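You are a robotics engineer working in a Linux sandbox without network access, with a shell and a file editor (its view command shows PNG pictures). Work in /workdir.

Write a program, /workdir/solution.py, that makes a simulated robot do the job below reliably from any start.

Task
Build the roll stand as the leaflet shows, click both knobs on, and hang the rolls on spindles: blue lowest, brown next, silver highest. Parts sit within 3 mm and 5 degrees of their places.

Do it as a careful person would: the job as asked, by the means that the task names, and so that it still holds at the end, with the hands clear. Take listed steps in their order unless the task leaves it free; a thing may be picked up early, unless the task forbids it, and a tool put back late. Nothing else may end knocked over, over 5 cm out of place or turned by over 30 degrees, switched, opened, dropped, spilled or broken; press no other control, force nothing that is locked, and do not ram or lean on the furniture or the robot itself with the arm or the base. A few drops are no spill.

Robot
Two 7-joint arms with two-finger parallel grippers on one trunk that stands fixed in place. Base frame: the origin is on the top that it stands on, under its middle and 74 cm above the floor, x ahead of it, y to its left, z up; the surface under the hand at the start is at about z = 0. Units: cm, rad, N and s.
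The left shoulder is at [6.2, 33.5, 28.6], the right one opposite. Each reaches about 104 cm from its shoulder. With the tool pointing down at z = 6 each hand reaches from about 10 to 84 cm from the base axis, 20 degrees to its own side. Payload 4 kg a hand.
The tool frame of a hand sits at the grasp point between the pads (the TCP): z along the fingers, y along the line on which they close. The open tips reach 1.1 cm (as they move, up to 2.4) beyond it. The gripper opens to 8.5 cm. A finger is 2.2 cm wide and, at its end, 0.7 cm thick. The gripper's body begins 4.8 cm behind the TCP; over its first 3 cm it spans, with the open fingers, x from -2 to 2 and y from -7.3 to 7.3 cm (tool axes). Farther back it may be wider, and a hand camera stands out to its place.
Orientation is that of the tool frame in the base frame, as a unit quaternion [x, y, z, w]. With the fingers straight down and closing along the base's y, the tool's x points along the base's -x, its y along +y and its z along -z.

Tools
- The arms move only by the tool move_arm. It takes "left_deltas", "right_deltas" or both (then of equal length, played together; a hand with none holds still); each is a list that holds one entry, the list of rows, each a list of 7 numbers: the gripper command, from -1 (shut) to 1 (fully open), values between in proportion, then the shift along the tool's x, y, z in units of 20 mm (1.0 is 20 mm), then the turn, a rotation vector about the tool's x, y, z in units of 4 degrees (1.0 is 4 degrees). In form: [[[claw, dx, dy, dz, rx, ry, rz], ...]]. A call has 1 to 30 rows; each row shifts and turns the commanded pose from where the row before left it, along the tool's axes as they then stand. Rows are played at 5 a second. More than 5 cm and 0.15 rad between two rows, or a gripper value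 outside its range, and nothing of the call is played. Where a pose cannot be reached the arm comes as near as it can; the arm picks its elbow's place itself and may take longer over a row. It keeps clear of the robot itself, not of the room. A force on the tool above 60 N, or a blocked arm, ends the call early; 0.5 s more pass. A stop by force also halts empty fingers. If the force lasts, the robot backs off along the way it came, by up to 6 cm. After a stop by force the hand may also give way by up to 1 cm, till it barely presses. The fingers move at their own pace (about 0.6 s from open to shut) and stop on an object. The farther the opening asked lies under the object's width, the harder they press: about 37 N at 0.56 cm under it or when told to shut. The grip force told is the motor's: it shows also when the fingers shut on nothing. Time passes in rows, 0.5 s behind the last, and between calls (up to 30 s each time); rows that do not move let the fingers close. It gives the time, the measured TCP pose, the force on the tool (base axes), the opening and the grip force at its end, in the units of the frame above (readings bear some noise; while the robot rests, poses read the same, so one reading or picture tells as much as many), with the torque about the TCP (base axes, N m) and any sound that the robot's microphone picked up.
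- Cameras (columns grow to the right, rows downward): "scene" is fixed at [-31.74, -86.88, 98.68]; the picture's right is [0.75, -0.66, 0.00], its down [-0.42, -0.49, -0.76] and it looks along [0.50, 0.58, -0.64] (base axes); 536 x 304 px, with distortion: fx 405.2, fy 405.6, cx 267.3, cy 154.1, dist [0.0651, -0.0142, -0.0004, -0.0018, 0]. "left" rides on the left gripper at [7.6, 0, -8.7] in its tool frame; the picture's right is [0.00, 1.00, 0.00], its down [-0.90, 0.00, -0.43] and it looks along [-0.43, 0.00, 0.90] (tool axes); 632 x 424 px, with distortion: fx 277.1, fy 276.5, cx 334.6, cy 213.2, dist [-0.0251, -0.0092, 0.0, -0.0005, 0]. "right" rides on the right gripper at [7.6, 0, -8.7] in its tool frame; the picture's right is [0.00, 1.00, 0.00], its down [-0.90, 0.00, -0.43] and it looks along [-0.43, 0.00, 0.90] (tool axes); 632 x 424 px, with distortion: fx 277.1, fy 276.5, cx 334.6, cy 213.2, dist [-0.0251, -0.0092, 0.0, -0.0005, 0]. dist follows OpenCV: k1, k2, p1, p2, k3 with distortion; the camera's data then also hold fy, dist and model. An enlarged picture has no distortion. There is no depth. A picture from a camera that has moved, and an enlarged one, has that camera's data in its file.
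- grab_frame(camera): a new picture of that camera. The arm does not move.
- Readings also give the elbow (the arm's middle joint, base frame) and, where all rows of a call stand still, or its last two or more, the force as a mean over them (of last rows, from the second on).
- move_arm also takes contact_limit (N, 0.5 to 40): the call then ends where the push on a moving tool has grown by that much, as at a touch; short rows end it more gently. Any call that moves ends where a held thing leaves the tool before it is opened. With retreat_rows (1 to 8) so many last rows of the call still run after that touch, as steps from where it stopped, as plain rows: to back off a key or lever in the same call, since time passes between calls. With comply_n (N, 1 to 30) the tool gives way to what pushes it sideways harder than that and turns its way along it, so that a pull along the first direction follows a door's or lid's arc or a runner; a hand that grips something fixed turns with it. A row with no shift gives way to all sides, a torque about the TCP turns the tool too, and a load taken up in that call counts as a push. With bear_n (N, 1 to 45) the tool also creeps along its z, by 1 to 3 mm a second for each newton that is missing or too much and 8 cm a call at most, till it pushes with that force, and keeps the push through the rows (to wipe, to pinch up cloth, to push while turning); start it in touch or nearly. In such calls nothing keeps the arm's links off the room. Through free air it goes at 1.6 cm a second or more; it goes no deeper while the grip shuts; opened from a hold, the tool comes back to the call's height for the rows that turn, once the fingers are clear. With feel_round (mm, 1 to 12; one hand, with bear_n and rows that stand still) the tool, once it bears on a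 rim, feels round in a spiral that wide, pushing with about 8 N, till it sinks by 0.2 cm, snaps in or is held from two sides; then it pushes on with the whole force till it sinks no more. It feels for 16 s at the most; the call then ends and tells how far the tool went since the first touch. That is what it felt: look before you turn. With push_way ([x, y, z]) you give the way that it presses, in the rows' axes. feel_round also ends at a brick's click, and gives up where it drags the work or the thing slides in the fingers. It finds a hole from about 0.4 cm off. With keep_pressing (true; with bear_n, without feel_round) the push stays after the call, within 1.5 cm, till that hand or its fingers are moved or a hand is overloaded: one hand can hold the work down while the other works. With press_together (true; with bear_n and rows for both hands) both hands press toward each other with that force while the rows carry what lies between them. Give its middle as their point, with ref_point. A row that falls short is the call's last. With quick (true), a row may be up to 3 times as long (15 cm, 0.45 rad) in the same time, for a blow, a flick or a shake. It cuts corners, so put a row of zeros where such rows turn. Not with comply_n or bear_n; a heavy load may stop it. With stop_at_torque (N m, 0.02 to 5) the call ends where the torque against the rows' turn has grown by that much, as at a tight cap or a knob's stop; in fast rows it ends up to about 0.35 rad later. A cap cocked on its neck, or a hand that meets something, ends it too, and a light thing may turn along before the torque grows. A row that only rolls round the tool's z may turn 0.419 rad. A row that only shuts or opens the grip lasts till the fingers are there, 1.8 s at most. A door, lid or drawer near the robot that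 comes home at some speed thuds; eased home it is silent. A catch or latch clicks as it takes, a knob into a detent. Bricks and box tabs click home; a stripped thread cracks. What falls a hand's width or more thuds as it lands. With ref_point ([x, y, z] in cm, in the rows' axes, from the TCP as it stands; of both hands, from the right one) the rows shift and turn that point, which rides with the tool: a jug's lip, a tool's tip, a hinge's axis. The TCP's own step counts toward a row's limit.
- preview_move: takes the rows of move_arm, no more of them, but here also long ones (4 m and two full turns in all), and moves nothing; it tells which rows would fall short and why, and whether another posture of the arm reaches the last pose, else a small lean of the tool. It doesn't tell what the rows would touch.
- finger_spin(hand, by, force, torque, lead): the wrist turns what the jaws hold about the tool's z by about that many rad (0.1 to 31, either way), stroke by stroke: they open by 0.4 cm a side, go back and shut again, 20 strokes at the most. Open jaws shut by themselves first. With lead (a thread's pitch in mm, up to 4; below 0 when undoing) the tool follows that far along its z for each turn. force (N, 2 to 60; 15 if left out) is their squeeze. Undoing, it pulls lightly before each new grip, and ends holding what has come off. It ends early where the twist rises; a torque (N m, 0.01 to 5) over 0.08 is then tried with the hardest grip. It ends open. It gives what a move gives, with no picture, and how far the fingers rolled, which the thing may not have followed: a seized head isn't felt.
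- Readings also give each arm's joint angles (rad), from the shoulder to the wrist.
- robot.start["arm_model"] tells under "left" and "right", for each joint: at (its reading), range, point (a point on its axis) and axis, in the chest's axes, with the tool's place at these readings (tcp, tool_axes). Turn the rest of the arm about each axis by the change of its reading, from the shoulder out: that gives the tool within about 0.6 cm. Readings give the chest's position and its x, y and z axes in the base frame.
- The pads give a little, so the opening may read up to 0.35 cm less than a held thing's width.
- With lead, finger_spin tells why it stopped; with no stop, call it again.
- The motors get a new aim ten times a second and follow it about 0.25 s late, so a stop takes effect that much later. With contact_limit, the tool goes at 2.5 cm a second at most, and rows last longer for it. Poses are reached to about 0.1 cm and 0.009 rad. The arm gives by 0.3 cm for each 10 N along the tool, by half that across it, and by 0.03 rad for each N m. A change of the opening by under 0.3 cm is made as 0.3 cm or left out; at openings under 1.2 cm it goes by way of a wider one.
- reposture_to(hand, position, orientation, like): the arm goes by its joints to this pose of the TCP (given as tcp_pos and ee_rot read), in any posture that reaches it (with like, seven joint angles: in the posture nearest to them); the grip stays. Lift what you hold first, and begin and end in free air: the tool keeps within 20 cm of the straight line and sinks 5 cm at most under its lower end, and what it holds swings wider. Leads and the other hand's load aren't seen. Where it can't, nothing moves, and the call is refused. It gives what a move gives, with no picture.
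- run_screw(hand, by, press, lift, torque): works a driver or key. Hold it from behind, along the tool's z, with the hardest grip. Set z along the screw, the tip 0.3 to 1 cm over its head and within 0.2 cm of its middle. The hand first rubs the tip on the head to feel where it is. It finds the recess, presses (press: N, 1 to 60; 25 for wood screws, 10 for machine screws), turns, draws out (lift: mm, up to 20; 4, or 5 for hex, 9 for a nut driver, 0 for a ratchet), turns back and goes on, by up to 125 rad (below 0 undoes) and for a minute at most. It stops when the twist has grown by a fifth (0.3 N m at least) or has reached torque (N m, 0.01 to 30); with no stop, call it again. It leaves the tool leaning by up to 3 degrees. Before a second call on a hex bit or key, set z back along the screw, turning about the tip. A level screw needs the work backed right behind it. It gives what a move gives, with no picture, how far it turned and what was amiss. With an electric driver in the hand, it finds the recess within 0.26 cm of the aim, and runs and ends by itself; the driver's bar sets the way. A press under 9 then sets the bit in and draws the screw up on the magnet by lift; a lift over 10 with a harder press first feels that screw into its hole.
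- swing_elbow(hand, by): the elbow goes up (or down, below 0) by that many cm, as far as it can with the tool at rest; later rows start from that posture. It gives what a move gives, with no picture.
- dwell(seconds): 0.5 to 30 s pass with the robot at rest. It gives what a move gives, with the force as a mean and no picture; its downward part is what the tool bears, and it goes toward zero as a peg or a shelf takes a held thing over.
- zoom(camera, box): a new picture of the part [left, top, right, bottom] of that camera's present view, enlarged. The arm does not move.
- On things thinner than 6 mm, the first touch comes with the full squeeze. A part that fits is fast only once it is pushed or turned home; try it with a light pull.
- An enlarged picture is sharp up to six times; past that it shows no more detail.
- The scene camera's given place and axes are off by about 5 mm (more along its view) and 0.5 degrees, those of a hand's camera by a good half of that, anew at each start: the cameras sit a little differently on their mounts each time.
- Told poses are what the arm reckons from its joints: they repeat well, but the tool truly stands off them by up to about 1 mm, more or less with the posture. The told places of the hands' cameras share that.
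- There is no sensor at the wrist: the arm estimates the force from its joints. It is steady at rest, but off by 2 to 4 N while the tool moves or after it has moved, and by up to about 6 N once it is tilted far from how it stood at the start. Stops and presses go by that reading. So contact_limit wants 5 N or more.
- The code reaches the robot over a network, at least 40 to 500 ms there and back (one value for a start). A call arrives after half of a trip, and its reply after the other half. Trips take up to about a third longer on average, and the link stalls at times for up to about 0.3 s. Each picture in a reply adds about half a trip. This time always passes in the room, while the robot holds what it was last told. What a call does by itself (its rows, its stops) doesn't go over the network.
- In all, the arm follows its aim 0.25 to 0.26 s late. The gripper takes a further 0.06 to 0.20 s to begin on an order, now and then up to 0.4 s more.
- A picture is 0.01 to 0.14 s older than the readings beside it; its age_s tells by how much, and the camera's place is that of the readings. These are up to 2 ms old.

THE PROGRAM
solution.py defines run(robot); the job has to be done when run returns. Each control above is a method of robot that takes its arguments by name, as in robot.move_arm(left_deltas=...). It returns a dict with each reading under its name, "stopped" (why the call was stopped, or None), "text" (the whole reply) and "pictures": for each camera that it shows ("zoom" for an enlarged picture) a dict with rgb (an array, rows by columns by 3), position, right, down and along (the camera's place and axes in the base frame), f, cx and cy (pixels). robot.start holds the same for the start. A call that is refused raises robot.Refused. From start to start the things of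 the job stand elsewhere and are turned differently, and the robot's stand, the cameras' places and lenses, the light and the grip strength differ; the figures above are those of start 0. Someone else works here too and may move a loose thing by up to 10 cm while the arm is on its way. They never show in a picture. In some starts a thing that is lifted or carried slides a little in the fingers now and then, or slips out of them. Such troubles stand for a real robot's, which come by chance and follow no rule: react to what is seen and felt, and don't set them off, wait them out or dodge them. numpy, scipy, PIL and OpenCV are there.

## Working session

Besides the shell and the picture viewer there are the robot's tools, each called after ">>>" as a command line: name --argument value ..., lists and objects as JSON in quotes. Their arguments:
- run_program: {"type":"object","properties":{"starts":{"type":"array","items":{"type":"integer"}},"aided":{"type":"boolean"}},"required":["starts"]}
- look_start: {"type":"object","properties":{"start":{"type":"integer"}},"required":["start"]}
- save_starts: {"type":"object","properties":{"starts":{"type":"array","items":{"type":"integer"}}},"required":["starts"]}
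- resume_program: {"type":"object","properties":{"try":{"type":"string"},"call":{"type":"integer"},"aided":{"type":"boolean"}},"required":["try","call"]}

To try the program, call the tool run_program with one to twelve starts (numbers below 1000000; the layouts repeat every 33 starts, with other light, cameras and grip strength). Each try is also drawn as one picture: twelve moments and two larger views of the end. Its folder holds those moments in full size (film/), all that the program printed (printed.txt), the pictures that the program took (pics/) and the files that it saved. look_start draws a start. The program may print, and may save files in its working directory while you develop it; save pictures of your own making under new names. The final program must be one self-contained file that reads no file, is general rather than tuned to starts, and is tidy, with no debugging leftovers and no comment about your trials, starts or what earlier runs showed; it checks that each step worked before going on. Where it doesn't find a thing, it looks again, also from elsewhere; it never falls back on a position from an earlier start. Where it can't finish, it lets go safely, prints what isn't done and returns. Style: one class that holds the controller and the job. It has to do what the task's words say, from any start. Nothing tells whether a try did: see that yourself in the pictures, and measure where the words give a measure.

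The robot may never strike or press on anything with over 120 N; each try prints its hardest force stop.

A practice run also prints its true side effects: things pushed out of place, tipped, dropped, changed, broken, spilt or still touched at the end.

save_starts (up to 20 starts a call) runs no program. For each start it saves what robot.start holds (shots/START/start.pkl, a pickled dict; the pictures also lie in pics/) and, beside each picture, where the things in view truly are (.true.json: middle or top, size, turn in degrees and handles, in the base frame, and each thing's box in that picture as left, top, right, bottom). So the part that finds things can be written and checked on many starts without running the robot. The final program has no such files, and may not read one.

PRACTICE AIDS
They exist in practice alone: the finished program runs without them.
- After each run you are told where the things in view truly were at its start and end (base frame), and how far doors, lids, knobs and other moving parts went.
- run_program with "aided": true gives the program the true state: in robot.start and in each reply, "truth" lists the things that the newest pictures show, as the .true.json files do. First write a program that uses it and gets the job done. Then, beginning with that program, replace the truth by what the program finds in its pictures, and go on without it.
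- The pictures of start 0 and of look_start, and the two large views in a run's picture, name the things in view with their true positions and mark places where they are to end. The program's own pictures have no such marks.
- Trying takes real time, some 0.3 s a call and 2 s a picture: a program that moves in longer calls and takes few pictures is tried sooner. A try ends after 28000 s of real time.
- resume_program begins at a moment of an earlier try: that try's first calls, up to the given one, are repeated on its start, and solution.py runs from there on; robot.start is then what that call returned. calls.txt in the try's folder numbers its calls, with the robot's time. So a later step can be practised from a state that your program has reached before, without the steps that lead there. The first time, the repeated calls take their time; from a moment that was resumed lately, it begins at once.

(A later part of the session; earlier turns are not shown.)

```bash
cd /workdir && sed -n 1,420p dev/p1_shapes.py
```

```text
"""Builds the roll stand of the leaflet and hangs the three rolls on it.

Parts are found by fitting their outlines to the pictures of the hand cameras.  Grips and paths are
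chosen with a model of the arms and the bench, and each step is checked before the next begins.
Lengths are in cm, angles in degrees (joints in rad), and poses are 4 x 4 matrices.
"""
import heapq
import itertools
from functools import lru_cache, partial
from types import SimpleNamespace as Record

import cv2
import numpy as np
from scipy import fft
from scipy.spatial.transform import Rotation

HANDS = ("left", "right")
OTHER = {"left": "right", "right": "left"}
X, Y, Z = np.eye(3)
OPEN = 8.5
SHORT = "it fell short"


# ---------------------------------------------------------------- poses

def shift(x=0.0, y=0.0, z=0.0):
    pose = np.eye(4)
    pose[:3, 3] = x, y, z
    return pose


def turn(axis, degrees):
    pose = np.eye(4)
    pose[:3, :3] = cv2.Rodrigues(np.asarray(axis, float) * np.radians(degrees))[0]
    return pose


def frame(x, y, origin=(0, 0, 0)):
    """The pose with this x axis, and its y axis as near to y as can be."""
    pose = shift(*origin)
    z = unit(np.cross(x, y))
    pose[:3, :3] = np.column_stack([unit(x), np.cross(z, unit(x)), z])
    return pose


def motion(step):
    """The pose for six numbers: a shift and a rotation vector in degrees."""
    return shift(*step[:3]) @ turn(step[3:], 1.0)


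def gap(a, b):
    """The six numbers that lead from pose a to pose b, in a's axes."""
    between = inverse(a) @ b
    return np.r_[between[:3, 3], Rotation.from_matrix(between[:3, :3]).as_rotvec(degrees=True)]


def inverse(pose):
    back = np.eye(4)
    back[:3, :3] = pose[:3, :3].T
    back[:3, 3] = -pose[:3, :3].T @ pose[:3, 3]
    return back


def moved(pose, points):
    return points @ pose[:3, :3].T + pose[:3, 3]


def norm(vectors):
    return np.sqrt(np.sum(np.square(vectors), axis=-1))


def unit(vectors):
    return np.asarray(vectors, float) / np.maximum(norm(vectors), 1e-9)[..., None]


def heading(vector):
    return np.degrees(np.arctan2(vector[1], vector[0]))


def angle(a, b):
    return np.degrees(np.arccos(np.clip(unit(a) @ unit(b), -1, 1)))


def carried(pose, balls):
    """Balls are rows of x, y, z and radius."""
    return np.c_[moved(pose, balls[:, :3]), balls[:, 3]]


def apart(balls, others):
    """The least distance between two sets of balls."""
    squares = np.sum(balls[:, :3] ** 2, 1)[:, None] + np.sum(others[:, :3] ** 2, 1) - 2 * balls[:, :3] @ others[:, :3].T
    return np.min(np.sqrt(np.maximum(squares, 0)) - balls[:, 3:] - others[:, 3], initial=np.inf)


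def spaced(a, b, step):
    """Evenly spaced points between a and b, the ends left out."""
    count = max(1, int(round(norm(np.subtract(b, a)) / step)))
    return np.add(a, np.outer((np.arange(count) + 0.5) / count, np.subtract(b, a)))


def levelled(pose):
    """The pose flat on the bench that has this one's place and heading."""
    return shift(*pose[:2, 3]) @ turn(Z, heading(pose[:3, 0]))


def upright(pose):
    """Whether the x axis, which is a knob's way from bore to top, points up."""
    return pose[2, 0] > 0.8


def level_ways(a, b):
    """The two ways round from pose a to pose b along which the x axis stays level, the shorter first."""
    yaws = [heading(pose[:3, 0]) for pose in (a, b)]
    spins = [np.degrees(np.arctan2(pose[2, 1], pose[2, 2])) for pose in (a, b)]
    short = (yaws[1] - yaws[0] + 180) % 360 - 180
    for turned in (short, short - np.copysign(360, short)):
        ends = np.r_[a[:3, 3], yaws[0], spins[0]], np.r_[b[:3, 3], yaws[0] + turned, spins[1]]
        yield [shift(*at[:3]) @ turn(Z, at[3]) @ turn(X, at[4]) for at in np.linspace(*ends, int(abs(turned) / 21) + 3)]


def line(stops, step=4.0, degrees=8.0):
    """Poses along the straight lines through the stops, the first stop left out."""
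    poses = []
    for a, b in zip(stops, stops[1:]):
        way = gap(a, b)
        count = max(1, int(np.ceil(norm(way[:3]) / step)), int(np.ceil(norm(way[3:]) / degrees)))
        poses += [a @ motion(way * (k + 1) / count) for k in range(count)]
    return poses


# ---------------------------------------------------------------- shapes

GRID, CELL = 0.05, 0.5


def solid(rings, span=None, place=np.eye(4)):
    """An outline with its holes, drawn out along z over the span, or without a span spun about x."""
    rings = [np.array(ring, float) for ring in rings]
    if span is None:
        rings = [np.vstack([rings[0], rings[0][::-1] * [1, -1]])]
    low, high = rings[0].min(0), rings[0].max(0)
    corner = low - 1.0
    inside = np.zeros(np.ceil((high + 1.0 - corner) / GRID).astype(int)[::-1], np.uint8)
    cv2.fillPoly(inside, [np.round((ring - corner) / GRID * 16).astype(np.int32) for ring in rings], 1, shift=4)
    field = GRID * (cv2.distanceTransform(1 - inside, cv2.DIST_L2, 5) - cv2.distanceTransform(inside, cv2.DIST_L2, 5))
    depth = span or (low[1], high[1])
    return Record(rings=rings, span=span, place=place, back=inverse(place), corner=corner, field=field + GRID * inside,
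                  low=np.r_[low, depth[0]], high=np.r_[high, depth[1]])


def depth_in(piece, points):
    """Signed distance to a solid, of points in its own axes."""
    flat = points[..., :2] if piece.span else np.stack([points[..., 0], norm(points[..., 1:])], -1)
    cell = (flat - piece.corner) / GRID
    held = np.clip(cell, 0, np.array(piece.field.shape[::-1]) - 1)
    index = np.rint(held).astype(int)
    across = piece.field[index[..., 1], index[..., 0]]
    beyond = GRID * norm(cell - held)
    across = np.where(beyond > 0, np.maximum(np.hypot(across, beyond), 0.9 + beyond), across)
    if not piece.span:
        return across
    along = np.maximum(piece.span[0] - points[..., 2], points[..., 2] - piece.span[1])
    return np.where((across > 0) & (along > 0), np.hypot(across, along), np.maximum(across, along))


def distance(shape, points):
    return np.min([depth_in(piece, moved(piece.back, points)) for piece in shape.solids], axis=0)


def edge_points(piece, step):
    """Rows of point, direction and the normals of both faces, along the sharp edges of a solid."""
    rows = []
    if not piece.span:
        profile = piece.rings[0][:len(piece.rings[0]) // 2]
        if np.all(profile[0] == profile[-1]):
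            profile = np.vstack([profile, profile[1]])
        for before, at, after in zip(profile, profile[1:], profile[2:]):
            normals = unit(np.array([at - before, after - at]))[:, ::-1] * [-1, 1]
            for a in np.linspace(0, 2 * np.pi, max(16, int(2 * np.pi * at[1] / step)), endpoint=False):
                out = np.array([0, np.cos(a), np.sin(a)])
                rows.append([at[0] * X + at[1] * out, np.cross(X, out)] + [n[0] * X + n[1] * out for n in normals])
    for k, ring in enumerate(piece.rings if piece.span else []):
        ring = np.c_[ring, np.zeros(len(ring))]
        ways = unit(np.roll(ring, -1, 0) - ring)
        outward = np.sign(np.cross(ring, np.roll(ring, -1, 0))[:, 2].sum()) * (-1 if k else 1)
        normals = outward * np.cross(ways, Z)
        for i, (a, b) in enumerate(zip(ring, np.roll(ring, -1, 0))):
            for height, face in zip(piece.span, (-Z, Z)):
                rows += [[p + height * Z, ways[i], normals[i], face] for p in spaced(a, b, step)]
            if angle(ways[i - 1], ways[i]) > 24:
                rows += [[p, Z, normals[i - 1], normals[i]]
                         for p in spaced(a + piece.span[0] * Z, a + piece.span[1] * Z, step)]
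    rows = np.array(rows) @ piece.place[:3, :3].T
    rows[:, 0] += piece.place[:3, 3]
    return rows


def limb_points(piece, eye, step):
    """Rows like those of edge_points, along the outline that a spun solid shows to the eye."""
    eye, profile = moved(piece.back, eye), piece.rings[0][:len(piece.rings[0]) // 2]
    rows = [np.zeros((0, 4, 3))]
    for a, b in zip(profile, profile[1:]):
        ahead, up = unit(b - a)
        if ahead > 0.5 and a[1] > 0:
            x, radius = spaced(a, b, step).T
            reach = np.clip((radius + up * (eye[0] - x) / ahead) / max(norm(eye[1:]), 1e-6), -1, 1)
            for side in (-1, 1):
                round_by = np.arctan2(eye[2], eye[1]) + side * np.arccos(reach)
                out = np.c_[0 * x, np.cos(round_by), np.sin(round_by)]
                points, normals = np.outer(x, X) + radius[:, None] * out, ahead * out - up * X
                lean = 0.3 * unit(eye - points)
                rows.append(np.stack([points, ahead * X + up * out, normals + lean, normals - lean], 1)[abs(reach) < 1])
    rows = np.vstack(rows) @ piece.place[:3, :3].T
    rows[:, 0] += piece.place[:3, 3]
    return rows


def skin_points(piece, step):
    """Rows of point and normal, spread over the faces of a solid."""
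    rows = []
    if piece.span:
        cells = np.array(list(itertools.product(*[spaced([a], [b], step)[:, 0] for a, b in zip(piece.low, piece.high)][:2], [0.0])))
        cells = cells[depth_in(piece, cells + np.mean(piece.span) * Z) < -0.2]
        rows += [[p + height * Z, face] for height, face in zip(piece.span, (-Z, Z)) for p in cells]
        ring = np.c_[piece.rings[0], np.full(len(piece.rings[0]), np.mean(piece.span))]
        outward = np.sign(np.cross(ring, np.roll(ring, -1, 0))[:, 2].sum())
        for a, b in zip(ring, np.roll(ring, -1, 0)):
            rows += [[p, outward * np.cross(unit(b - a), Z)] for p in spaced(a, b, step)]
    else:
        profile = piece.rings[0][:len(piece.rings[0]) // 2]
        for a, b in zip(profile, profile[1:]):
            n = unit(b - a)[::-1] * [-1, 1]
            for p, t in itertools.product(spaced(a, b, step), np.linspace(0, 2 * np.pi, 12, endpoint=False)):
                out = np.array([0, np.cos(t), np.sin(t)])
                rows.append([p[0] * X + p[1] * out, n[0] * X + n[1] * out])
    rows = np.array(rows) @ piece.place[:3, :3].T
    rows[:, 0] += piece.place[:3, 3]
    return rows


def shape(solids, colour=None, step=0.4, width=None):
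    """A rigid thing; width is what the fingers span when they hold it."""
    edges = np.vstack([edge_points(piece, step) for piece in solids])
    skin = np.vstack([skin_points(piece, 2 * step) for piece in solids])
    points = np.vstack([edges[::2, 0], skin[:, 0]])
    middle = (points.min(0) + points.max(0)) / 2
    return Record(solids=solids, colour=colour, width=width, edges=edges, skin=skin, points=points, step=step,
                  middle=middle, radius=norm(points - middle).max())


def oblong(x, y, radius=0.0, at=(0, 0)):
    """Outline with half sizes x and y, and rounded corners."""
    ring = []
    for k, signs in enumerate([(1, 1), (-1, 1), (-1, -1), (1, -1)]):
        for a in np.radians(90 * k + (np.linspace(0, 90, 5) if radius else np.zeros(1))):
            ring.append(np.multiply(signs, [x - radius, y - radius]) + radius * np.array([np.cos(a), np.sin(a)]) + at)
    return ring


def circle(radius, at):
    return [np.add(at, [radius * np.cos(a), radius * np.sin(a)]) for a in np.radians(np.arange(0, 360, 20))]


def mirrored(half):
    return [(-x, y) for x, y in half[::-1]] + list(half)


def notch(x, floor, half, rise, flare):
    """A panel's notch, from its higher side to its lower one."""
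    top, (wider, lower) = floor + rise, flare
    side = [(half + wider, top), (half, top - lower), (half, floor)]
    return [(x + a, y) for a, y in side] + [(x - a, y) for a, y in side[::-1]]


def roll_shape(radius, width, colour):
    profile = [(-ROLL_END, CORE), (-ROLL_END, radius), (ROLL_END, radius), (ROLL_END, CORE), (-ROLL_END, CORE)]
    return shape([solid([profile])], colour, width=width)


def tray_shape(cradles, height, reach):
    posts = [solid([oblong(reach, 0.5, at=(x, y))], (1, height)) for x in cradles for y in (-7.7, 7.7)]
    return shape([solid([oblong(15, 15)], (0, 1))] + posts, "grey", step=1.0)


# The stand's axes: x along the spindles, y from the low front to the high back, z up from the bench.
SLOT_X, BASE_TOP = 11.3, 2.0
RAIL_Y, RAIL_FLOOR, RAIL_NOTCH = -9.2, 2.3, 1.2
STUD_Y, POST_TOP, STUD_TOP = 9.3, 12.6, 14.7
SEATS = {"silver": (5.5, 7.8), "brown": (0.0, 5.8), "blue": (-5.5, 3.8)}
CORE, SPINDLE_RADIUS, NECK_RADIUS, SPINDLE_END, ROLL_END = 1.3, 0.8, 0.4, 14.5, 9.97
SAG = CORE - SPINDLE_RADIUS
KNOB_HEIGHT = KNOB_WIDTH = 2.1
KNOB_LEVELS = KNOB_HEIGHT / 2 + np.array([0, 1, BASE_TOP, BASE_TOP + POST_TOP + 1])

PANEL_OUTLINE = ([(-10.5, 0), (-6, 0), (-6, -0.8), (-5.8, -1), (5.8, -1), (6, -0.8), (6, 0), (10.5, 0),
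                  (10.5, POST_TOP), (8.3, POST_TOP), (8.3, 9.8)]
                 + notch(*SEATS["silver"], 0.55, 2.0, (0.35, 0.7)) + [(3.7, 9.8), (1.8, 7.8)]
                 + notch(*SEATS["brown"], 0.55, 2.0, (0.35, 0.7)) + [(-1.8, 7.8), (-3.7, 5.8)]
                 + notch(*SEATS["blue"], 0.55, 2.0, (0.35, 0.7)) + [(-7.3, 5.8), (-8.0, 3.5)]
                 + notch(RAIL_Y, RAIL_FLOOR, 0.59, 1.2, (0.12, 0.3)) + [(-10.5, 3.5)])
STUD = solid([[(0, 0), (0, 0.4), (2.0, 0.4), (2.1, 0.3), (2.1, 0)]], place=frame(Y, -X, (STUD_Y, POST_TOP, 0)))
SLOTS = [oblong(0.65, 6.05, at=(x, 0)) for x in (-SLOT_X, SLOT_X)]
SHAPES = {
    "base": shape([solid([oblong(13.5, 11, 1.0)] + SLOTS, (0, BASE_TOP))] + [solid([slot], (0, 0.9)) for slot in SLOTS],
                  "wood", step=0.5),
    "panel": shape([solid([PANEL_OUTLINE], (-0.6, 0.6)), STUD], "wood", step=0.3, width=1.2),
    "rail": shape([solid([mirrored([(10.5, -1.5), (10.65, -1.2), (10.65, -0.3), (11.95, -0.3), (11.95, -1.2),
                                    (12.1, -1.5), (13.3, -1.5), (13.3, 1.5)])], (-0.5, 0.5))], "dark", step=0.3, width=1.0),
    "tie": shape([solid([oblong(13.3, 1.4, 0.55)] + [circle(0.5, (x, 0)) for x in (-SLOT_X, SLOT_X)],
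                        (-0.5, 0.5))], "dark", step=0.3, width=2.8),
    "knob": shape([solid([[(-1.05, 0.6), (-1.05, 0.92), (0.6, 1.04), (1.05, 0.68), (1.05, 0), (0.35, 0), (0.35, 0.45),
                           (-0.9, 0.45), (-1.05, 0.6)]])], "red", step=0.15, width=KNOB_WIDTH),
    "spindle": shape([solid([mirrored([(10.1, 0.8), (10.45, NECK_RADIUS), (12.15, NECK_RADIUS), (12.5, 0.8), (14.25, 0.8),
                                       (SPINDLE_END, 0.55), (SPINDLE_END, 0)])])], "white", step=0.3, width=1.6),
    "silver": roll_shape(1.77, 3.5, "silver"),
    "brown": roll_shape(2.2, 4.3, "brown"),
    "blue": roll_shape(2.07, 4.1, "blue"),
    "left tray": tray_shape((-11, -4, 3.3), 3.5, 2.5),
    "right tray": tray_shape((-7.3, -2.5, 2.3, 7.6), 2.4, 1.7),
    "leaflet": shape([solid([[(0, 0), (19.3, 0), (19.3, 26.5)]], (-21, 21), frame(X, Z))], "white", step=1.0),
    "mast foot": shape([solid([oblong(9.5, 3, at=(-1.5, 0))], (0, 11)), solid([circle(5.5, (0, 0))], (0, 8))], step=3.0),
}
UPRIGHT, ON_END, DOWN = frame(X, Z), frame(Z, Y), frame(-X, Y)
CAMERA, CAMERA_PITCH = np.array([7.65, 0, -8.66]), 25.4

# How each kind of part rests at first, and the leeway of that guess.
FLAT, RACKED, LOOSE = (0.7, 0.7, 0.1, 0.2, 0.2, 2.5), (0.8, 0.8, 0.1, 0.7, 0.3, 2.5), (0.8, 0.8, 0.9, 0.1, 4.0, 2.5)
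STILL, IN_HAND = (0.5, 0.5, 0.03, 0.1, 0.1, 1.5), (0.4, 0.1, 0.3, 0.3, 2.0, 0.3)
TUMBLED, SHIFTED, IN_ROLL = (1.0, 1.0, 1.0, 6.0, 6.0, 4.0), (0.6, 0.3, 0.1, 0.1, 0.3, 1.0), (0.8, 0.2, 0.2, 0.1, 1.0, 0.7)
RELEASE, GENTLE, RACK_PITCH, SPRING = 0.6, 10.0, 4.7, 0.1
SURE = {"base": 0.25, "left tray": 0.1, "right tray": 0.1, "leaflet": 0.2, "panel": 0.3, "rail": 0.38, "tie": 0.4,
        "spindle": 0.28, "silver": 0.25, "brown": 0.4, "blue": 0.4, "knob": 0.25}
RESTS = {"base": [(np.eye(4), FLAT)], "left tray": [(np.eye(4), FLAT)], "right tray": [(np.eye(4), FLAT)],
         "panel": [(shift(z=2) @ UPRIGHT, (1.2, 1.2, 0.1, 1.0, 0.3, 3.0))], "rail": [(shift(z=2.5) @ UPRIGHT, RACKED)],
         "tie": [(shift(z=2.3), RACKED)], "spindle": [(shift(z=2.6), RACKED)],
         "silver": [(shift(z=2.4), LOOSE)], "brown": [(shift(z=3.4), LOOSE)], "blue": [(shift(z=3.3), LOOSE)],
         "knob": [(shift(z=1.5) @ ON_END, (0.5, 0.5, 0.5, 1, 1, 0.1))]}
FALLEN = {kind: [(shift(z=height + 0.8) @ turn(X, flip), (0.8, 0.8, 0.8, 4.0, 4.0, 2.5)) for flip in (0, 180)[:1 + (kind == "panel")]]
          for kind, height in dict(panel=0.6, rail=0.5, tie=0.5, spindle=0.8, silver=1.75, brown=2.15, blue=2.05).items()}
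FALLEN["knob"] = [(shift(z=level) @ stance, (0.5, 0.5, 0.15, 1.0, 1.0, 6.0)) for level in KNOB_LEVELS[:3] for stance in (ON_END, np.eye(4))]
STANCES = [ON_END, ON_END @ turn(Z, 180)] + [turn(Z, yaw) for yaw in range(0, 360, 30)]

# Where the parts belong, in the stand's axes, and the offsets from there by which they come in.
PLACES = {"panel": [shift(x, 0, BASE_TOP) @ frame(Y, Z) for x in (-SLOT_X, SLOT_X)],
          "rail": [shift(0, RAIL_Y, BASE_TOP + RAIL_FLOOR - RAIL_NOTCH + 1.5) @ UPRIGHT],
          "tie": [shift(0, STUD_Y, BASE_TOP + POST_TOP + 0.5)],
          "knob": [shift(x, STUD_Y, BASE_TOP + POST_TOP + 1 + KNOB_HEIGHT / 2) @ ON_END for x in (-SLOT_X, SLOT_X)],
          **{roll: [shift(0, y, BASE_TOP + floor + NECK_RADIUS - SAG)] for roll, (y, floor) in SEATS.items()}}
ENTRIES = {"panel": [(0, 0, 4.0), (0, 0, 1.6)], "rail": [(0, 0, 6.0), (0, 0, 3.0)], "tie": [(0, 0, 5.0), (0, 0, 2.6)],
           "knob": [(0, 0, 4.5), (0, 0, 1.8)], **dict.fromkeys(SEATS, [(0, -2, 16.0), (0, -1, 6.0), (0, 0, 3.3)])}

# A spindle's way into a roll, as offsets from there: first alongside it, where both cameras see both, then through.
ASIDE, ALONGSIDE, BEFORE, BEGUN, THROUGH = (-26.0, 6.2, 0), (-4.5, 6.2, 0), (-26.0, 0, 0), (-23.0, 0, 0), (0.12, 0, 0)

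# Where the hands may meet, with y towards the side of the one that holds the part, and the cost.
MEETING_SPOTS = [(x, y, z, abs(x - 34) / 30 + abs(y - 14) / 30 + (z - 25) / 8) for x in (34, 42, 28) for y in (16, 6, 26, -4) for z in (25, 31)]

# Where on the base a knob can be set down on its way to a stud.
KNOB_SPOTS = [(x, y, KNOB_LEVELS[2]) for x, y in ((0, 0), (0, 4), (0, -4), (4, 0), (-4, 0))]

# How far a load may have slid in the fingers: along the tool's x and z, and about its y.
SLIDES = [shift(x, 0, z) @ turn(Y, pitch) for x, z in ((0, 0), (0, 0.8), (0, 1.6), (-1, 0.3), (1, 0.3))
          for pitch in (0, 8, -8, 16, -16, 26, -26, 37, -37, 48, -48)]

BENCH = np.array(list(itertools.product(np.arange(-2, 70, 1.5), np.arange(-75, 75, 1.5), [0.0])))

# Where a stud may be, from where it was seen.
NEARBY = np.array(list(itertools.product(np.linspace(-0.6, 0.6, 41), repeat=2)))


def in_roll(roll):
    """Guesses at a spindle that lies in this roll."""
    return [(shift(z=-SAG) @ roll.pose @ shift(along), IN_ROLL) for along in np.linspace(-15, 15, 21)]


def viewpoint(target, reach, yaw, lean=0.0):
    """The tool pose whose camera looks at the target from so far, leaning so much from straight down."""
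    camera = shift(*target) @ turn(Z, yaw) @ turn(Y, -lean) @ DOWN @ shift(z=-reach)
    return camera @ turn(Y, CAMERA_PITCH) @ shift(*-CAMERA)


def tip_depth(opening):
    """How far the finger tips reach beyond the TCP at this opening."""
    return np.sqrt(5.72 ** 2 - (3.71 - (OPEN - opening) / 2) ** 2) - 3.25


@lru_cache(maxsize=None)
def finger_pieces(opening):
    """Convex pieces of one finger: half width along x, and outline in the tool's y and z."""
    pad, tip = opening / 2, tip_depth(opening)
    knuckle = [np.interp(opening, (0, 3, 5.5, OPEN), v) for v in ((5.7, 6.1, 6.3, 6.35), (-6.7, -7.3, -8.05, -9.0))]
    return [(1.1, [(pad, tip), (pad + 0.7, tip), (pad + 0.7, tip - 3.8), (pad, tip - 3.8)]),
            (0.7, [(pad + 0.7, tip - 0.7), (pad + 1.3, tip - 0.7), (pad + 2.8, tip - 4.2), (pad + 0.7, tip - 3.8)]),
            (1.4, [(pad + 1.3, tip - 3.8), (pad + 3.1, tip - 4.6), (knuckle[0] + 0.65, knuckle[1]),
                   (knuckle[0], knuckle[1] - 0.6), (pad + 1.3, tip - 5.4)]),
            (1.9, [(pad + 0.1, tip - 3.9), (pad + 1.3, tip - 3.9), (2.2, -8.0), (0.7, -8.0)])]


@lru_cache(maxsize=None)
def hand_balls(opening):
    """The hand as rows of x, y, z and radius in the tool's axes, with the room that each needs."""
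    balls = []
    for k, (half, outline) in enumerate(finger_pieces(opening)):
        for a, b in zip(outline, outline[1:] + outline[:1]):
            for y, z in [a] + list(spaced(a, b, 0.6 if k < 2 else 1.0)):
                balls += [(x, side * y, z, 0.1 if k < 2 else 0.3) for x in (-half, 0, half) for side in (-1, 1)]
    balls += [(x, y, -5.8, 1.5) for x in (-1, 1) for y in (-2, 0, 2)]
    balls += [(0, y, -8.3, 3.0) for y in (-2, 2)]
    balls += [(0, 0, z, 4.6) for z in (-11.5, -14.5)] + [(0, 0, z, 5.0) for z in (-18, -22, -26)]
    balls += [(x, y, z, 1.7) for x, z in ((8.0, -9.4), (8.6, -11.0), (5.5, -11.8)) for y in (-1.1, 1.1)]
    balls += [(-4.0, y, z, 1.9) for y in (-1.2, 1.2) for z in (-9.5, -11.8)]
    balls += [(5.0, y, -16.5, 3.4) for y in (-2.2, 2.2)]
    return np.array(balls)


# ---------------------------------------------------------------- holds

# Holds for turning a knob over: the angle off its top, where the tips are, the cost, and the fingers' clearance.
TURNING_HOLDS = [(90, 0.35, 0.6, 4.0, 2.0), (90, 0.35, 0.6, 4.5, 1.0), (90, 0.35, 0.25, 5.0, 0.8), (75, 0.3, 0.5, 4.2, 1.4),
                 (60, 0.2, 0.25, 4.6, 1.4), (45, 0, 0, 5.0, 1.4), (135, 0, 0, 5.0, 1.4), (150, 0.2, -0.15, 5.3, 1.4)]
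```

```bash
cd /workdir && sed -n 420,686p dev/p1_shapes.py; cat dev/t_bias.py dev/ed.py; sed -n 1,60p dev/h_job.py; cat dev/rec.py
```

```text
                 (60, 0.2, 0.25, 4.6, 1.4), (45, 0, 0, 5.0, 1.4), (135, 0, 0, 5.0, 1.4), (150, 0.2, -0.15, 5.3, 1.4)]

# Holds at a spindle's end: where the tips are, how far the hand leans outward, and the cost.
SPINDLE_HOLDS = [(-13.75, -0.9, 25, 0.0), (-13.65, -0.9, 15, 0.8), (-13.55, -0.22, 25, 1.2), (-13.45, -0.9, 0, 3.0), (-13.45, -0.5, 0, 3.5)]


def new_hold(cost, pose, width, clearance, proper=True):
    """The tool's pose in the part's axes, what the fingers span there, and how far they open to get there or away."""
    return Record(cost=cost, pose=pose, width=width, opening=width + clearance, proper=proper)


def pinches(kind, tips, way, across, pitches, clearance, cost=0.0, width=None):
    """Holds with the finger tips at a point of the part; with a width of their own they are only makeshifts."""
    part, found, proper = SHAPES[kind], [], width is None
    width = width or part.width
    balls = hand_balls(width)
    balls = balls[balls[:, 3] > 0.2]
    for pitch in pitches:
        pose = frame(np.cross(across, way), across, tips) @ shift(z=-0.9) @ turn(Y, pitch) @ shift(z=0.9 - tip_depth(width))
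        if np.min(distance(part, moved(pose, balls[:, :3])) - balls[:, 3]) > 0.1:
            found.append(new_hold(cost + abs(pitch - pitches[0]) / 15, pose, width, clearance, proper))
    return found


@lru_cache(maxsize=None)
def holds(kind):
    """The ways to hold a kind of part, the best first; the camera is mostly on the side of the nearer end."""
    some, many = (0, 15, -15), (0, 15, -15, 30, -30, 45, -45)
    if kind == "panel":
        found = [hold for side, cost in ((-1, 0.0), (1, 0.3)) for depth, more in ((5.8, 0.0), (6.5, 0.5))
                 for hold in pinches(kind, (2.4, depth, 0), -Y, side * Z, many[:5], 1.8, cost + more)]
    elif kind == "rail":
        found = pinches(kind, (4.5, -0.1, 0), -Y, Z, many, 2.0) + pinches(kind, (4.5, 0.3, 0), -Y, Z, many, 2.0, 0.5)
    elif kind == "tie":
        found = pinches(kind, (4.5, 0, -0.8), -Z, -Y, many, 1.6) + pinches(kind, (4.5, 0, -0.25), -Z, -Y, many, 1.6, 0.8)
    elif kind == "knob":
        found = [hold for tips, cost in ((-0.6, 0.0), (-0.25, 0.7))
                 for hold in pinches(kind, (tips, 0, 0), -X, Y, many, 2.0, cost)]
        for side, (degrees, x, z, cost, clearance) in itertools.product((1, -1), TURNING_HOLDS):
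            pose = shift(x, 0, side * z) @ turn(Y, side * degrees - 90) @ shift(z=-tip_depth(KNOB_WIDTH))
            found.append(new_hold(cost, pose, KNOB_WIDTH, clearance))
    elif kind == "spindle":
        found = [hold for x, tips, pitch, cost in SPINDLE_HOLDS for hold in pinches(kind, (x, 0, tips), -Z, -Y, [pitch], 1.8, cost)]
    else:
        found = [hold for tips, cost in ((-1.4, 0.0), (-0.9, 0.7), (-0.5, 1.8)) for hold in pinches(kind, (0, 0, tips), -Z, -Y, some, 1.6, cost)]
        found += [hold for x in (0, 1.2, -1.2, 2.3, -2.3, 3.5, -3.5)
                  for hold in pinches(kind, (x, 0, -0.8), -Z, -Y, some, 1.0, 1.8 + 1.4 * abs(x))]
    return sorted(found, key=lambda hold: hold.cost)


@lru_cache(maxsize=None)
def makeshifts(kind):
    """All ways to take a part that has fallen, also those from which the other hand has to take it over."""
    if kind == "knob":
        return []
    if kind == "panel":
        grips = [((x, y, 0.3 * face), face * Z, across, width, cost) for face in (1, -1)
                 for x, y, across, width, cost in ((-5.3, 2.4, Y, 6.8, 0.0), (9.4, 11.2, X, 2.2, 2.0))]
        grips += [((x, y, 0), way, Z, 1.2, 1.0) for x, y, way in ((-8, 1.7, X), (8, 3, -X), (0, 1.5, Y), (-7, 2.5, -Y))]
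    elif kind in ("rail", "tie"):
        grips = [((x, 0, 0.25 * face), face * Z, Y, {"rail": 3.0, "tie": 2.8}[kind], abs(x - 4) / 4) for face in (1, -1) for x in (4, 0, 8.5)]
        grips += [((x, 0.2 * edge, 0), edge * Y, Z, 1.0, abs(x - 4) / 4) for edge in (1, -1) for x in (4, 0, 8)]
    else:
        grips = [((x, 0, -0.5), -Z, Y, SHAPES[kind].width, x / 4) for x in (0, 4, 7.5)]
    found = [hold for (tips, way, across, width, cost), side, (clearance, more) in itertools.product(grips, (1, -1), ((1.6, 4), (0.7, 7)))
             for hold in pinches(kind, tips, way, side * across, (0, 25, -25), clearance, cost + more, width)]
    return sorted(found + holds(kind), key=lambda hold: hold.cost)


def easiest(choices):
    return min(choices, key=lambda choice: choice[0], default=(np.inf, None, None))


def twins(kind, pose):
    """All poses in which the part looks as it does in this one."""
    if kind == "panel":
        return [pose]
    if kind in ("rail", "tie"):
        flips = [np.eye(4), turn(Y, 180)] + [turn(X, 180), turn(Z, 180)] * (kind == "tie")
        return [pose @ flip for flip in flips]
    if abs(pose[2, 0]) < 0.8:
        pose = frame(pose[:3, 0], np.cross(Z, pose[:3, 0]), pose[:3, 3])
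    if kind == "knob":
        return [pose @ turn(X, spin) for spin in range(0, 360, 30 if abs(pose[2, 0]) > 0.8 else 15)]
    spins = [0] + [side * spin for spin in (8, 14, 20, 27, 35, 45, 54, 62, 70) for side in (1, -1)]
    return [pose @ turn(Z, flip) @ turn(X, spin) for flip in (0, 180) for spin in spins]


# ---------------------------------------------------------------- pictures

# Mean and spread of log(red / green), log(blue / green) and log(green), against the bench's colour.
COLOURS = {"wood": ((0.12, -0.39, -0.35), (0.07, 0.12, 0.55)), "dark": ((0.21, -0.02, -0.95), (0.08, 0.10, 0.50)),
           "red": ((0.85, 0.10, -1.20), (0.30, 0.20, 0.70)), "white": ((-0.03, 0.08, 0.20), (0.06, 0.07, 0.33)),
           "blue": ((-0.55, 0.50, -0.50), (0.20, 0.18, 0.60)), "brown": ((0.28, -0.41, -0.65), (0.07, 0.13, 0.50)),
           "silver": ((-0.01, 0.04, -0.30), (0.09, 0.14, 0.90)), "grey": ((-0.06, 0.14, -0.45), (0.06, 0.07, 0.35))}


def likeness(tints, colour):
    """From 0 to 1, how much these tints look like the colour."""
    mean, spread = COLOURS[colour]
    return 1 / (1 + (np.sum(np.square((tints - np.float32(mean)) / np.float32(spread)), -1) / 4) ** 2)


def project(view, points):
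    """Pixels and depths of points in a view."""
    seen = moved(inverse(view.pose), points)
    depth = seen[..., 2]
    flat = seen[..., :2] / np.maximum(depth, 0.3)[..., None]
    k1, k2, p1, p2, k3 = view.dist
    square = np.minimum(np.sum(flat ** 2, -1, keepdims=True), 2.4)
    flat = flat * (1 + square * (k1 + square * (k2 + square * k3)) + 2 * (np.clip(flat, -2, 2) @ [p2, p1])[..., None]) + square * [p2, p1]
    return flat * view.focal + view.centre, depth


def sample(image, pixels):
    if not len(pixels):
        return np.zeros(pixels.shape[:-1] + image.shape[2:])
    maps = np.float32(pixels).reshape(len(pixels), -1, 2)
    found = cv2.remap(image, maps, None, cv2.INTER_LINEAR, borderMode=cv2.BORDER_REPLICATE)
    return found.reshape(pixels.shape[:-1] + image.shape[2:])


def in_sight(view, pixels, depths):
    """Which points lie in the picture and not behind the robot."""
    inside = np.all((pixels > 5) & (pixels < np.array(view.image.shape[1::-1]) - 6), -1) & (depths > 3)
    return inside & (depths < sample(view.screen, pixels / 4))


def hull(view, points):
    """A mask of what these points span in the view."""
    mask, (pixels, depths) = np.zeros(view.image.shape[:2], np.float32), project(view, points)
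    if np.sum(depths > 1) > 2:
        cv2.fillConvexPoly(mask, cv2.convexHull(np.int32(pixels[depths > 1])), 1.0)
    return mask


def hidden(points, eye, part, margin):
    """Which points this part hides from the eye."""
    back = inverse(part.pose)
    points, shape = moved(back, points), part.shape
    rays = unit(moved(back, eye) - points)
    nearest = np.sum((shape.middle - points) * rays, 1)
    half = np.sqrt(np.maximum((shape.radius + 0.5) ** 2 - norm(shape.middle - points) ** 2 + nearest ** 2, 0))
    gone, end = np.maximum(nearest - half, 0.2), np.minimum(nearest + half, norm(moved(back, eye) - points))
    found, going = np.zeros(len(points), bool), np.flatnonzero(end > gone)
    while len(going):
        clear = distance(shape, points[going] + gone[going, None] * rays[going])
        found[going] = clear < margin
        gone[going] += np.maximum(clear - margin, 0.3)
        going = going[~found[going] & (gone[going] < end[going])]
    return found


def outline(part, view, others):
    """The part's edges in sight: points, pixels, outward directions, pixels per cm of shift, and which are its rim."""
    eye = view.pose[:3, 3]
    own_eye = moved(inverse(part.pose), eye)
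    rows = np.vstack([part.shape.edges] + [limb_points(piece, own_eye, part.shape.step)
                                           for piece in part.shape.solids if not piece.span])
    rays = unit(own_eye - rows[:, 0])
    facing = np.sum(rows[:, 2:] * rays[:, None], -1)
    keep = (facing.max(1) > 0.1) & (norm(np.cross(rays, rows[:, 1])) > 0.3)
    rows, rim = rows[keep] @ part.pose[:3, :3].T, facing[keep].min(1) < 0.03
    points = rows[:, 0] + part.pose[:3, 3]
    keep = in_sight(view, *project(view, points)) if len(points) else np.zeros(0, bool)
    for other in [part] + [thing for thing in others if thing is not part]:
        keep[keep] = ~hidden(points[keep], eye, other, -0.06 if other is part else 0.03)
    rows, rim, points = rows[keep], rim[keep], points[keep]
    pixels = project(view, points)[0]
    slopes = (project(view, points[:, None] + 0.01 * np.eye(3))[0] - pixels[:, None]) / 0.01
    across = unit(np.einsum("nij,ni->nj", slopes, rows[:, 1]))[:, ::-1] * [1, -1]
    across *= np.where(np.einsum("nij,ni,nj->n", slopes, rows[:, 2] + rows[:, 3], across) < 0, -1, 1)[:, None]
    return Record(points=points, pixels=pixels, across=across, rim=rim, gain=np.einsum("nij,nj->ni", slopes, across))


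def steps_across(view, edges, colour, reach):
    """The likeliest colour steps across each edge, within reach pixels: their offsets and weights."""
    offsets = np.arange(-reach - 3, reach + 3.1, 0.5)
    lines = edges.pixels[:, None] + offsets[:, None] * edges.across[:, None]
    along = edges.across[:, None, ::-1] * [1.2, -1.2]
    before, on, after = [sample(view.image, lines + k * along) for k in (-1, 0, 1)]
    strip = (before + on + after) / 3
    level = (strip[:, :-8] + strip[:, 8:]) / 2

    def size(change):
        plain = np.sum(change * unit(level), -1)
        return np.sqrt(np.maximum(5 * np.sum(change ** 2, -1) - 4 * plain ** 2, 0))

    rise = size(strip[:, 6:-2] - strip[:, 2:-6])
    slant = size((after - before)[:, 4:-4]) / 1.2
    low, top, high = rise[:, :-2], rise[:, 1:-1], rise[:, 2:]
    places = offsets[5:-5] + 0.25 * (high - low) / np.maximum(2 * top - low - high, 1e-6) * ((top >= low) & (top > high))
    weights = ((top >= low) & (top > high)) * top ** 2 / (top ** 2 + (0.06 * norm(level[:, 1:-1]) + 4) ** 2 + 2 * slant[:, 1:-1] ** 2)
    like = likeness(sample(view.tints, lines), colour)
    inner, outer = like[:, 1:-9], like[:, 9:-1]
    weights *= np.where(edges.rim[:, None], (0.2 + 0.8 * inner) * (1 - 0.4 * outer), 0.2 + 0.6 * np.maximum(inner, outer))
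    best = np.argsort(-weights, 1)[:, :3 + int(reach / 6)]
    return np.take_along_axis(places, best, 1), np.take_along_axis(weights, best, 1)


def edge_field(image, strong):
    """Cosine and sine of twice the direction across each edge, faded out where the step is less than strong."""
    down, right = np.gradient(image, axis=(0, 1))
    return np.array([np.sum(right ** 2 - down ** 2, -1), 2 * np.sum(right * down, -1)]) / (np.sum(right ** 2 + down ** 2, -1) + strong ** 2)


@lru_cache(maxsize=None)
def sketch(kind):
    """A part's outline in a few points round its middle, the way it runs at each, and to which of four sides each belongs."""
    part = SHAPES[kind]
    ring = np.array(PANEL_OUTLINE if kind == "panel" else oblong(*part.solids[0].high[:2])) - part.middle[:2]
    points, ways = np.transpose([(point, unit(b - a)) for a, b in zip(ring, np.roll(ring, -1, 0)) if norm(b - a) > 1.5
                                 for point in spaced(a, b, 2.5)], (1, 0, 2))
    return points, ways, np.eye(4)[np.rint(np.arctan2(*ways.T) * 2 / np.pi).astype(int) % 4]


def sketch_match(kind, middles, turns, views, fields):
    """For many poses at once, how well the part's sketch lies on the views' edge fields; a long part shows its flank to any eye."""
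    (points, ways, sides), axes = sketch(kind), turns.as_matrix().transpose(0, 2, 1)[:, :2]
    hits, counts = 0.0, 0.0
    for view, field in zip(views, fields):
        if kind != "panel":
            axes[:, 1] = unit(np.cross(middles - view.pose[:3, 3], axes[:, 0]))
        pixels, depths = project(view, middles[:, None] + points @ axes)
        right, down = unit(project(view, middles[:, None] + (points + 0.2 * ways) @ axes)[0] - pixels).transpose(2, 0, 1)
        seen = in_sight(view, pixels, depths)
        along = np.sum(sample(field, pixels) * np.dstack([down ** 2 - right ** 2, -2 * right * down]), -1)
        hits += np.sqrt((np.clip(along, 0, 1) * seen) @ sides).sum(1)
        counts += np.sqrt(seen @ sides).sum(1)
    return hits / (counts + np.sqrt(sides.sum(0)).sum())


def unlike(middles, turns, order, least, size, count):
    """The first so many of the poses in this order that differ from all earlier ones by at least that much, at the middle or the ends."""
    order, kept = order[:20 * count + 2000], []
    middles, ways = middles[order], turns[order].apply(X)
    left = np.ones(len(order), bool)
    while len(kept) < count and left.any():
        k = np.argmax(left)
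        kept.append(order[k])
        left &= norm(middles - middles[k]) + size * norm(np.cross(ways, ways[k])) > least
    return np.array(kept)


def leverage(edges, pose):
    """How each edge moves in the picture with the six numbers of a motion about this pose."""
    return np.c_[edges.gain @ pose[:3, :3], np.radians(np.cross(edges.points - pose[:3, 3], edges.gain)) @ pose[:3, :3]]


def align(slopes, places, weights, scales, firsts, expected, spread, blurs):
    """From each first guess, the motion that lays the edges on colour steps; gives the best one."""
    tries, noise = firsts, np.hypot(0.5, 0.025 * scales)
    for blur in blurs:
        width = np.hypot(noise + 0.3, blur * scales)
        off = places - (tries @ slopes.T)[..., None]
        votes = weights * np.exp(-0.5 * (off / width[:, None]) ** 2)
        total = votes.sum(-1) + 0.2
        trust = 0.25 / (total * (noise ** 2 + 0.1 * (blur * scales) ** 2))
        normal = (slopes.T * (trust * votes.sum(-1))[:, None]) @ slopes + np.diag(1 / spread ** 2)
        pull = (trust * np.sum(votes * off, -1)) @ slopes + (expected - tries) / spread ** 2
        tries = tries + np.linalg.solve(normal, pull[..., None])[..., 0]
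    merit = 0.25 * np.log(total).sum(1) - 0.5 * np.sum(((tries - expected) / spread) ** 2, 1)
    return tries[np.argmax(merit)]


class Trouble(Exception):
    """A step did not work out."""
from util import *
import sys
rows=[]
for line in open('/workdir/ends.txt'):
    run,b,rest=line.split('|')
    if sys.argv[1:] and not any(a in run for a in sys.argv[1:]): continue
    items=[(w[0],np.array(list(map(float,w[1:])))) for w in map(str.split,rest.split(';'))]; P=dict(items)
    pp=[v for k,v in items if k=='p']; mid=(pp[0][:2]+pp[1][:2]+np.array(list(map(float,b.split()[:2]))))/3; ex=unit(pp[1][:2]-pp[0][:2]); ey=np.array([-ex[1],ex[0]])
    if (P['t'][:2]-mid)@ey<0: ex,ey=-ex,-ey
    L=readlog('/workdir/runs/'+run); cks=[(int(l.split()[1]),l.split()[-1]) for l in open(f'/workdir/runs/{run}/verbose.txt') if l.startswith('# ')]+[(len(L),'')]
    R=lambda o,h:Rotation.from_quat(o[h+'_ee_rot']).as_matrix()
    for (a,kind),(e,_) in zip(cks,cks[1:]):
        if kind not in SEATS: continue
        c=max(c for c in range(a,e-2) if L[c][0]=='move_arm' and L[c][1].get('contact_limit')==7 and L[c+2][0]=='move_arm' and L[c+2][1].get('contact_limit')==8)+2
        h='left' if 'left_deltas' in L[c][1] else 'right'; o=OTHER[h]; d=R(L[c][2],o).T@unit(np.subtract(L[c][2][h+'_tcp_pos'],L[c-2][2][h+'_tcp_pos']))
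        z=max(c for c in range(a,e) if L[c][0]=='move_arm' and L[c][1].get('contact_limit')==7); Rz=R(L[z][2],o); d=(Rz@d)[:2]; cam=np.sign(Rz[:2,0]@d)
        F=P[dict(silver='F',brown='B',blue='U')[kind]]; s=min((v for k,v in items if k=='s'),key=lambda v:abs(v[2]-F[2]-.55)); nom=mid+ey*SEATS[kind][0]
        r=[(F[:2]-nom)@d,(s[:2]-nom)@d,(s[:2]-F[:2])@d,(F[:2]-nom)@ey,(s[:2]-nom)@ey,cam,Rz[:2,2]@ey]; rows.append((kind,r)); print(run[-3:],kind.ljust(6),o,np.array(r))
for k in SEATS:
    A=np.array([r for kk,r in rows if kk==k]); print(k,A.mean(0),A.std(0),'roll toward camera side',(A[:,0]*A[:,5]).mean().round(2),'rel',(A[:,2]*A[:,5]).mean().round(2))
def sub(path, old, new, count=1):
    path='/workdir/dev/'+path
    s=open(path).read(); assert s.count(old)>=1, (path, old); open(path,'w').write(s.replace(old,new,count))
def cut(path, start, end, new):
    path='/workdir/dev/'+path
    s=open(path).read(); a=s.index(start); b=s.index(end,a) if end else len(s); open(path,'w').write(s[:a]+new+s[b:])
P1,P2,P3,P4,P5,P6='p1_shapes.py','p2_arm.py','p3_vision.py','p4_survey.py','p5_handle.py','p6_job.py'
def run(robot):
    import contextlib
    robot = Rec(robot)
    with open('verbose.txt', 'w', buffering=1) as f, contextlib.redirect_stdout(f):
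        if RESUME:
            j, _ = restore(robot, RESUME); j.survey = j.face_stand = lambda: None
        else:
            j = RollStand(robot)
        step = j.persist
        def logged(*a, **k):
            dump(j, robot, 0); print('#', robot.n, *a[1:2]); return step(*a, **k)
        j.persist = logged
        j.work()
    for l in open('verbose.txt'):
        if any(w in l for w in ('Trouble', 'Giving', 'The stand')): print(l.rstrip()[-150:])
    print(round(time.time() - robot.t0), round(robot.sim), j.reply['t'])
RESUME = None
import pickle, time, traceback
np.set_printoptions(precision=2, suppress=True, linewidth=200)
class Rec:
    def __init__(s, r):
        s._r = r; s.start = r.start; s.Refused = r.Refused; s.f = open('log.pkl', 'wb'); s.t0 = time.time(); s.sim = 0; s.n = 0
        s.put('start', {}, r.start)
    def put(s, n, k, o):
        if isinstance(o, dict):
            o = dict(o); o['pictures'] = {c: {a: (cv2.imencode('.png', b)[1] if a == 'rgb' else b) for a, b in p.items()} for c, p in o.get('pictures', {}).items()}
        pickle.dump((n, k, o), s.f); s.f.flush()
    def __getattr__(s, n):
        def f(**k):
            t = time.time()
            try:
                o = getattr(s._r, n)(**k)
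            except s.Refused as e:
                s.put(n, k, str(e)); raise
            s.sim += time.time() - t; s.n += 1
            s.put(n, k, o)
            return o
        return f
def dump(j, robot, k):
    pickle.dump((k, {a: b for a, b in vars(j).items() if a not in ("robot", "look", "sight", "persist", "survey", "face_stand", "play", "find_again")}), open(f'ck_{robot.n}.pkl', 'wb'))
def restore(robot, path):
    k, d = pickle.load(open('/workdir/runs/' + path, 'rb')); j = RollStand.__new__(RollStand); vars(j).update(d); j.robot = robot
    for p in j.parts.values(): p.shape = SHAPES[p.kind]; vars(p).setdefault('hold', None); vars(p).setdefault('strayed', False)
    vars(j).setdefault('refused', {h: [] for h in HANDS}); vars(j).setdefault('shunned', [])
    vars(j).setdefault("heard", ""); robot.n = int(path.split('_')[-1][:-4])
    return j, k
def truth_check(j, robot):
    look = j.look
    def f(hand):
        o = robot.grab_frame(camera=hand); view = j.new_view(hand, o['pictures'][hand]); j.truth = o.get('truth', []); return view
    j.look = f; sight = j.sight
    def g(hand, *a, **k):
        r = sight(hand, *a, **k); compare(j); return r
    j.sight = g
def compare(j):
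    things = j.truth if isinstance(j.truth, list) else j.truth.get('things', [])
    for p in j.holds['left'] + j.holds['right']:
        word = dict(silver='foil', brown='parch', blue='freezer').get(p.kind, p.kind)
        for t in things:
            if word in t['name'] and norm(np.array(t['centre']) - p.pose[:3, 3]) < 4:
                rise = t['foot_top_z'][1] - t['foot_top_z'][0] - t['size'][1]
                print('    T', p.kind, p.pose[:3, 3] - t['centre'], 'rise %.2f est %.2f' % (rise, p.pose[2, 0] * t['size'][0]))
```

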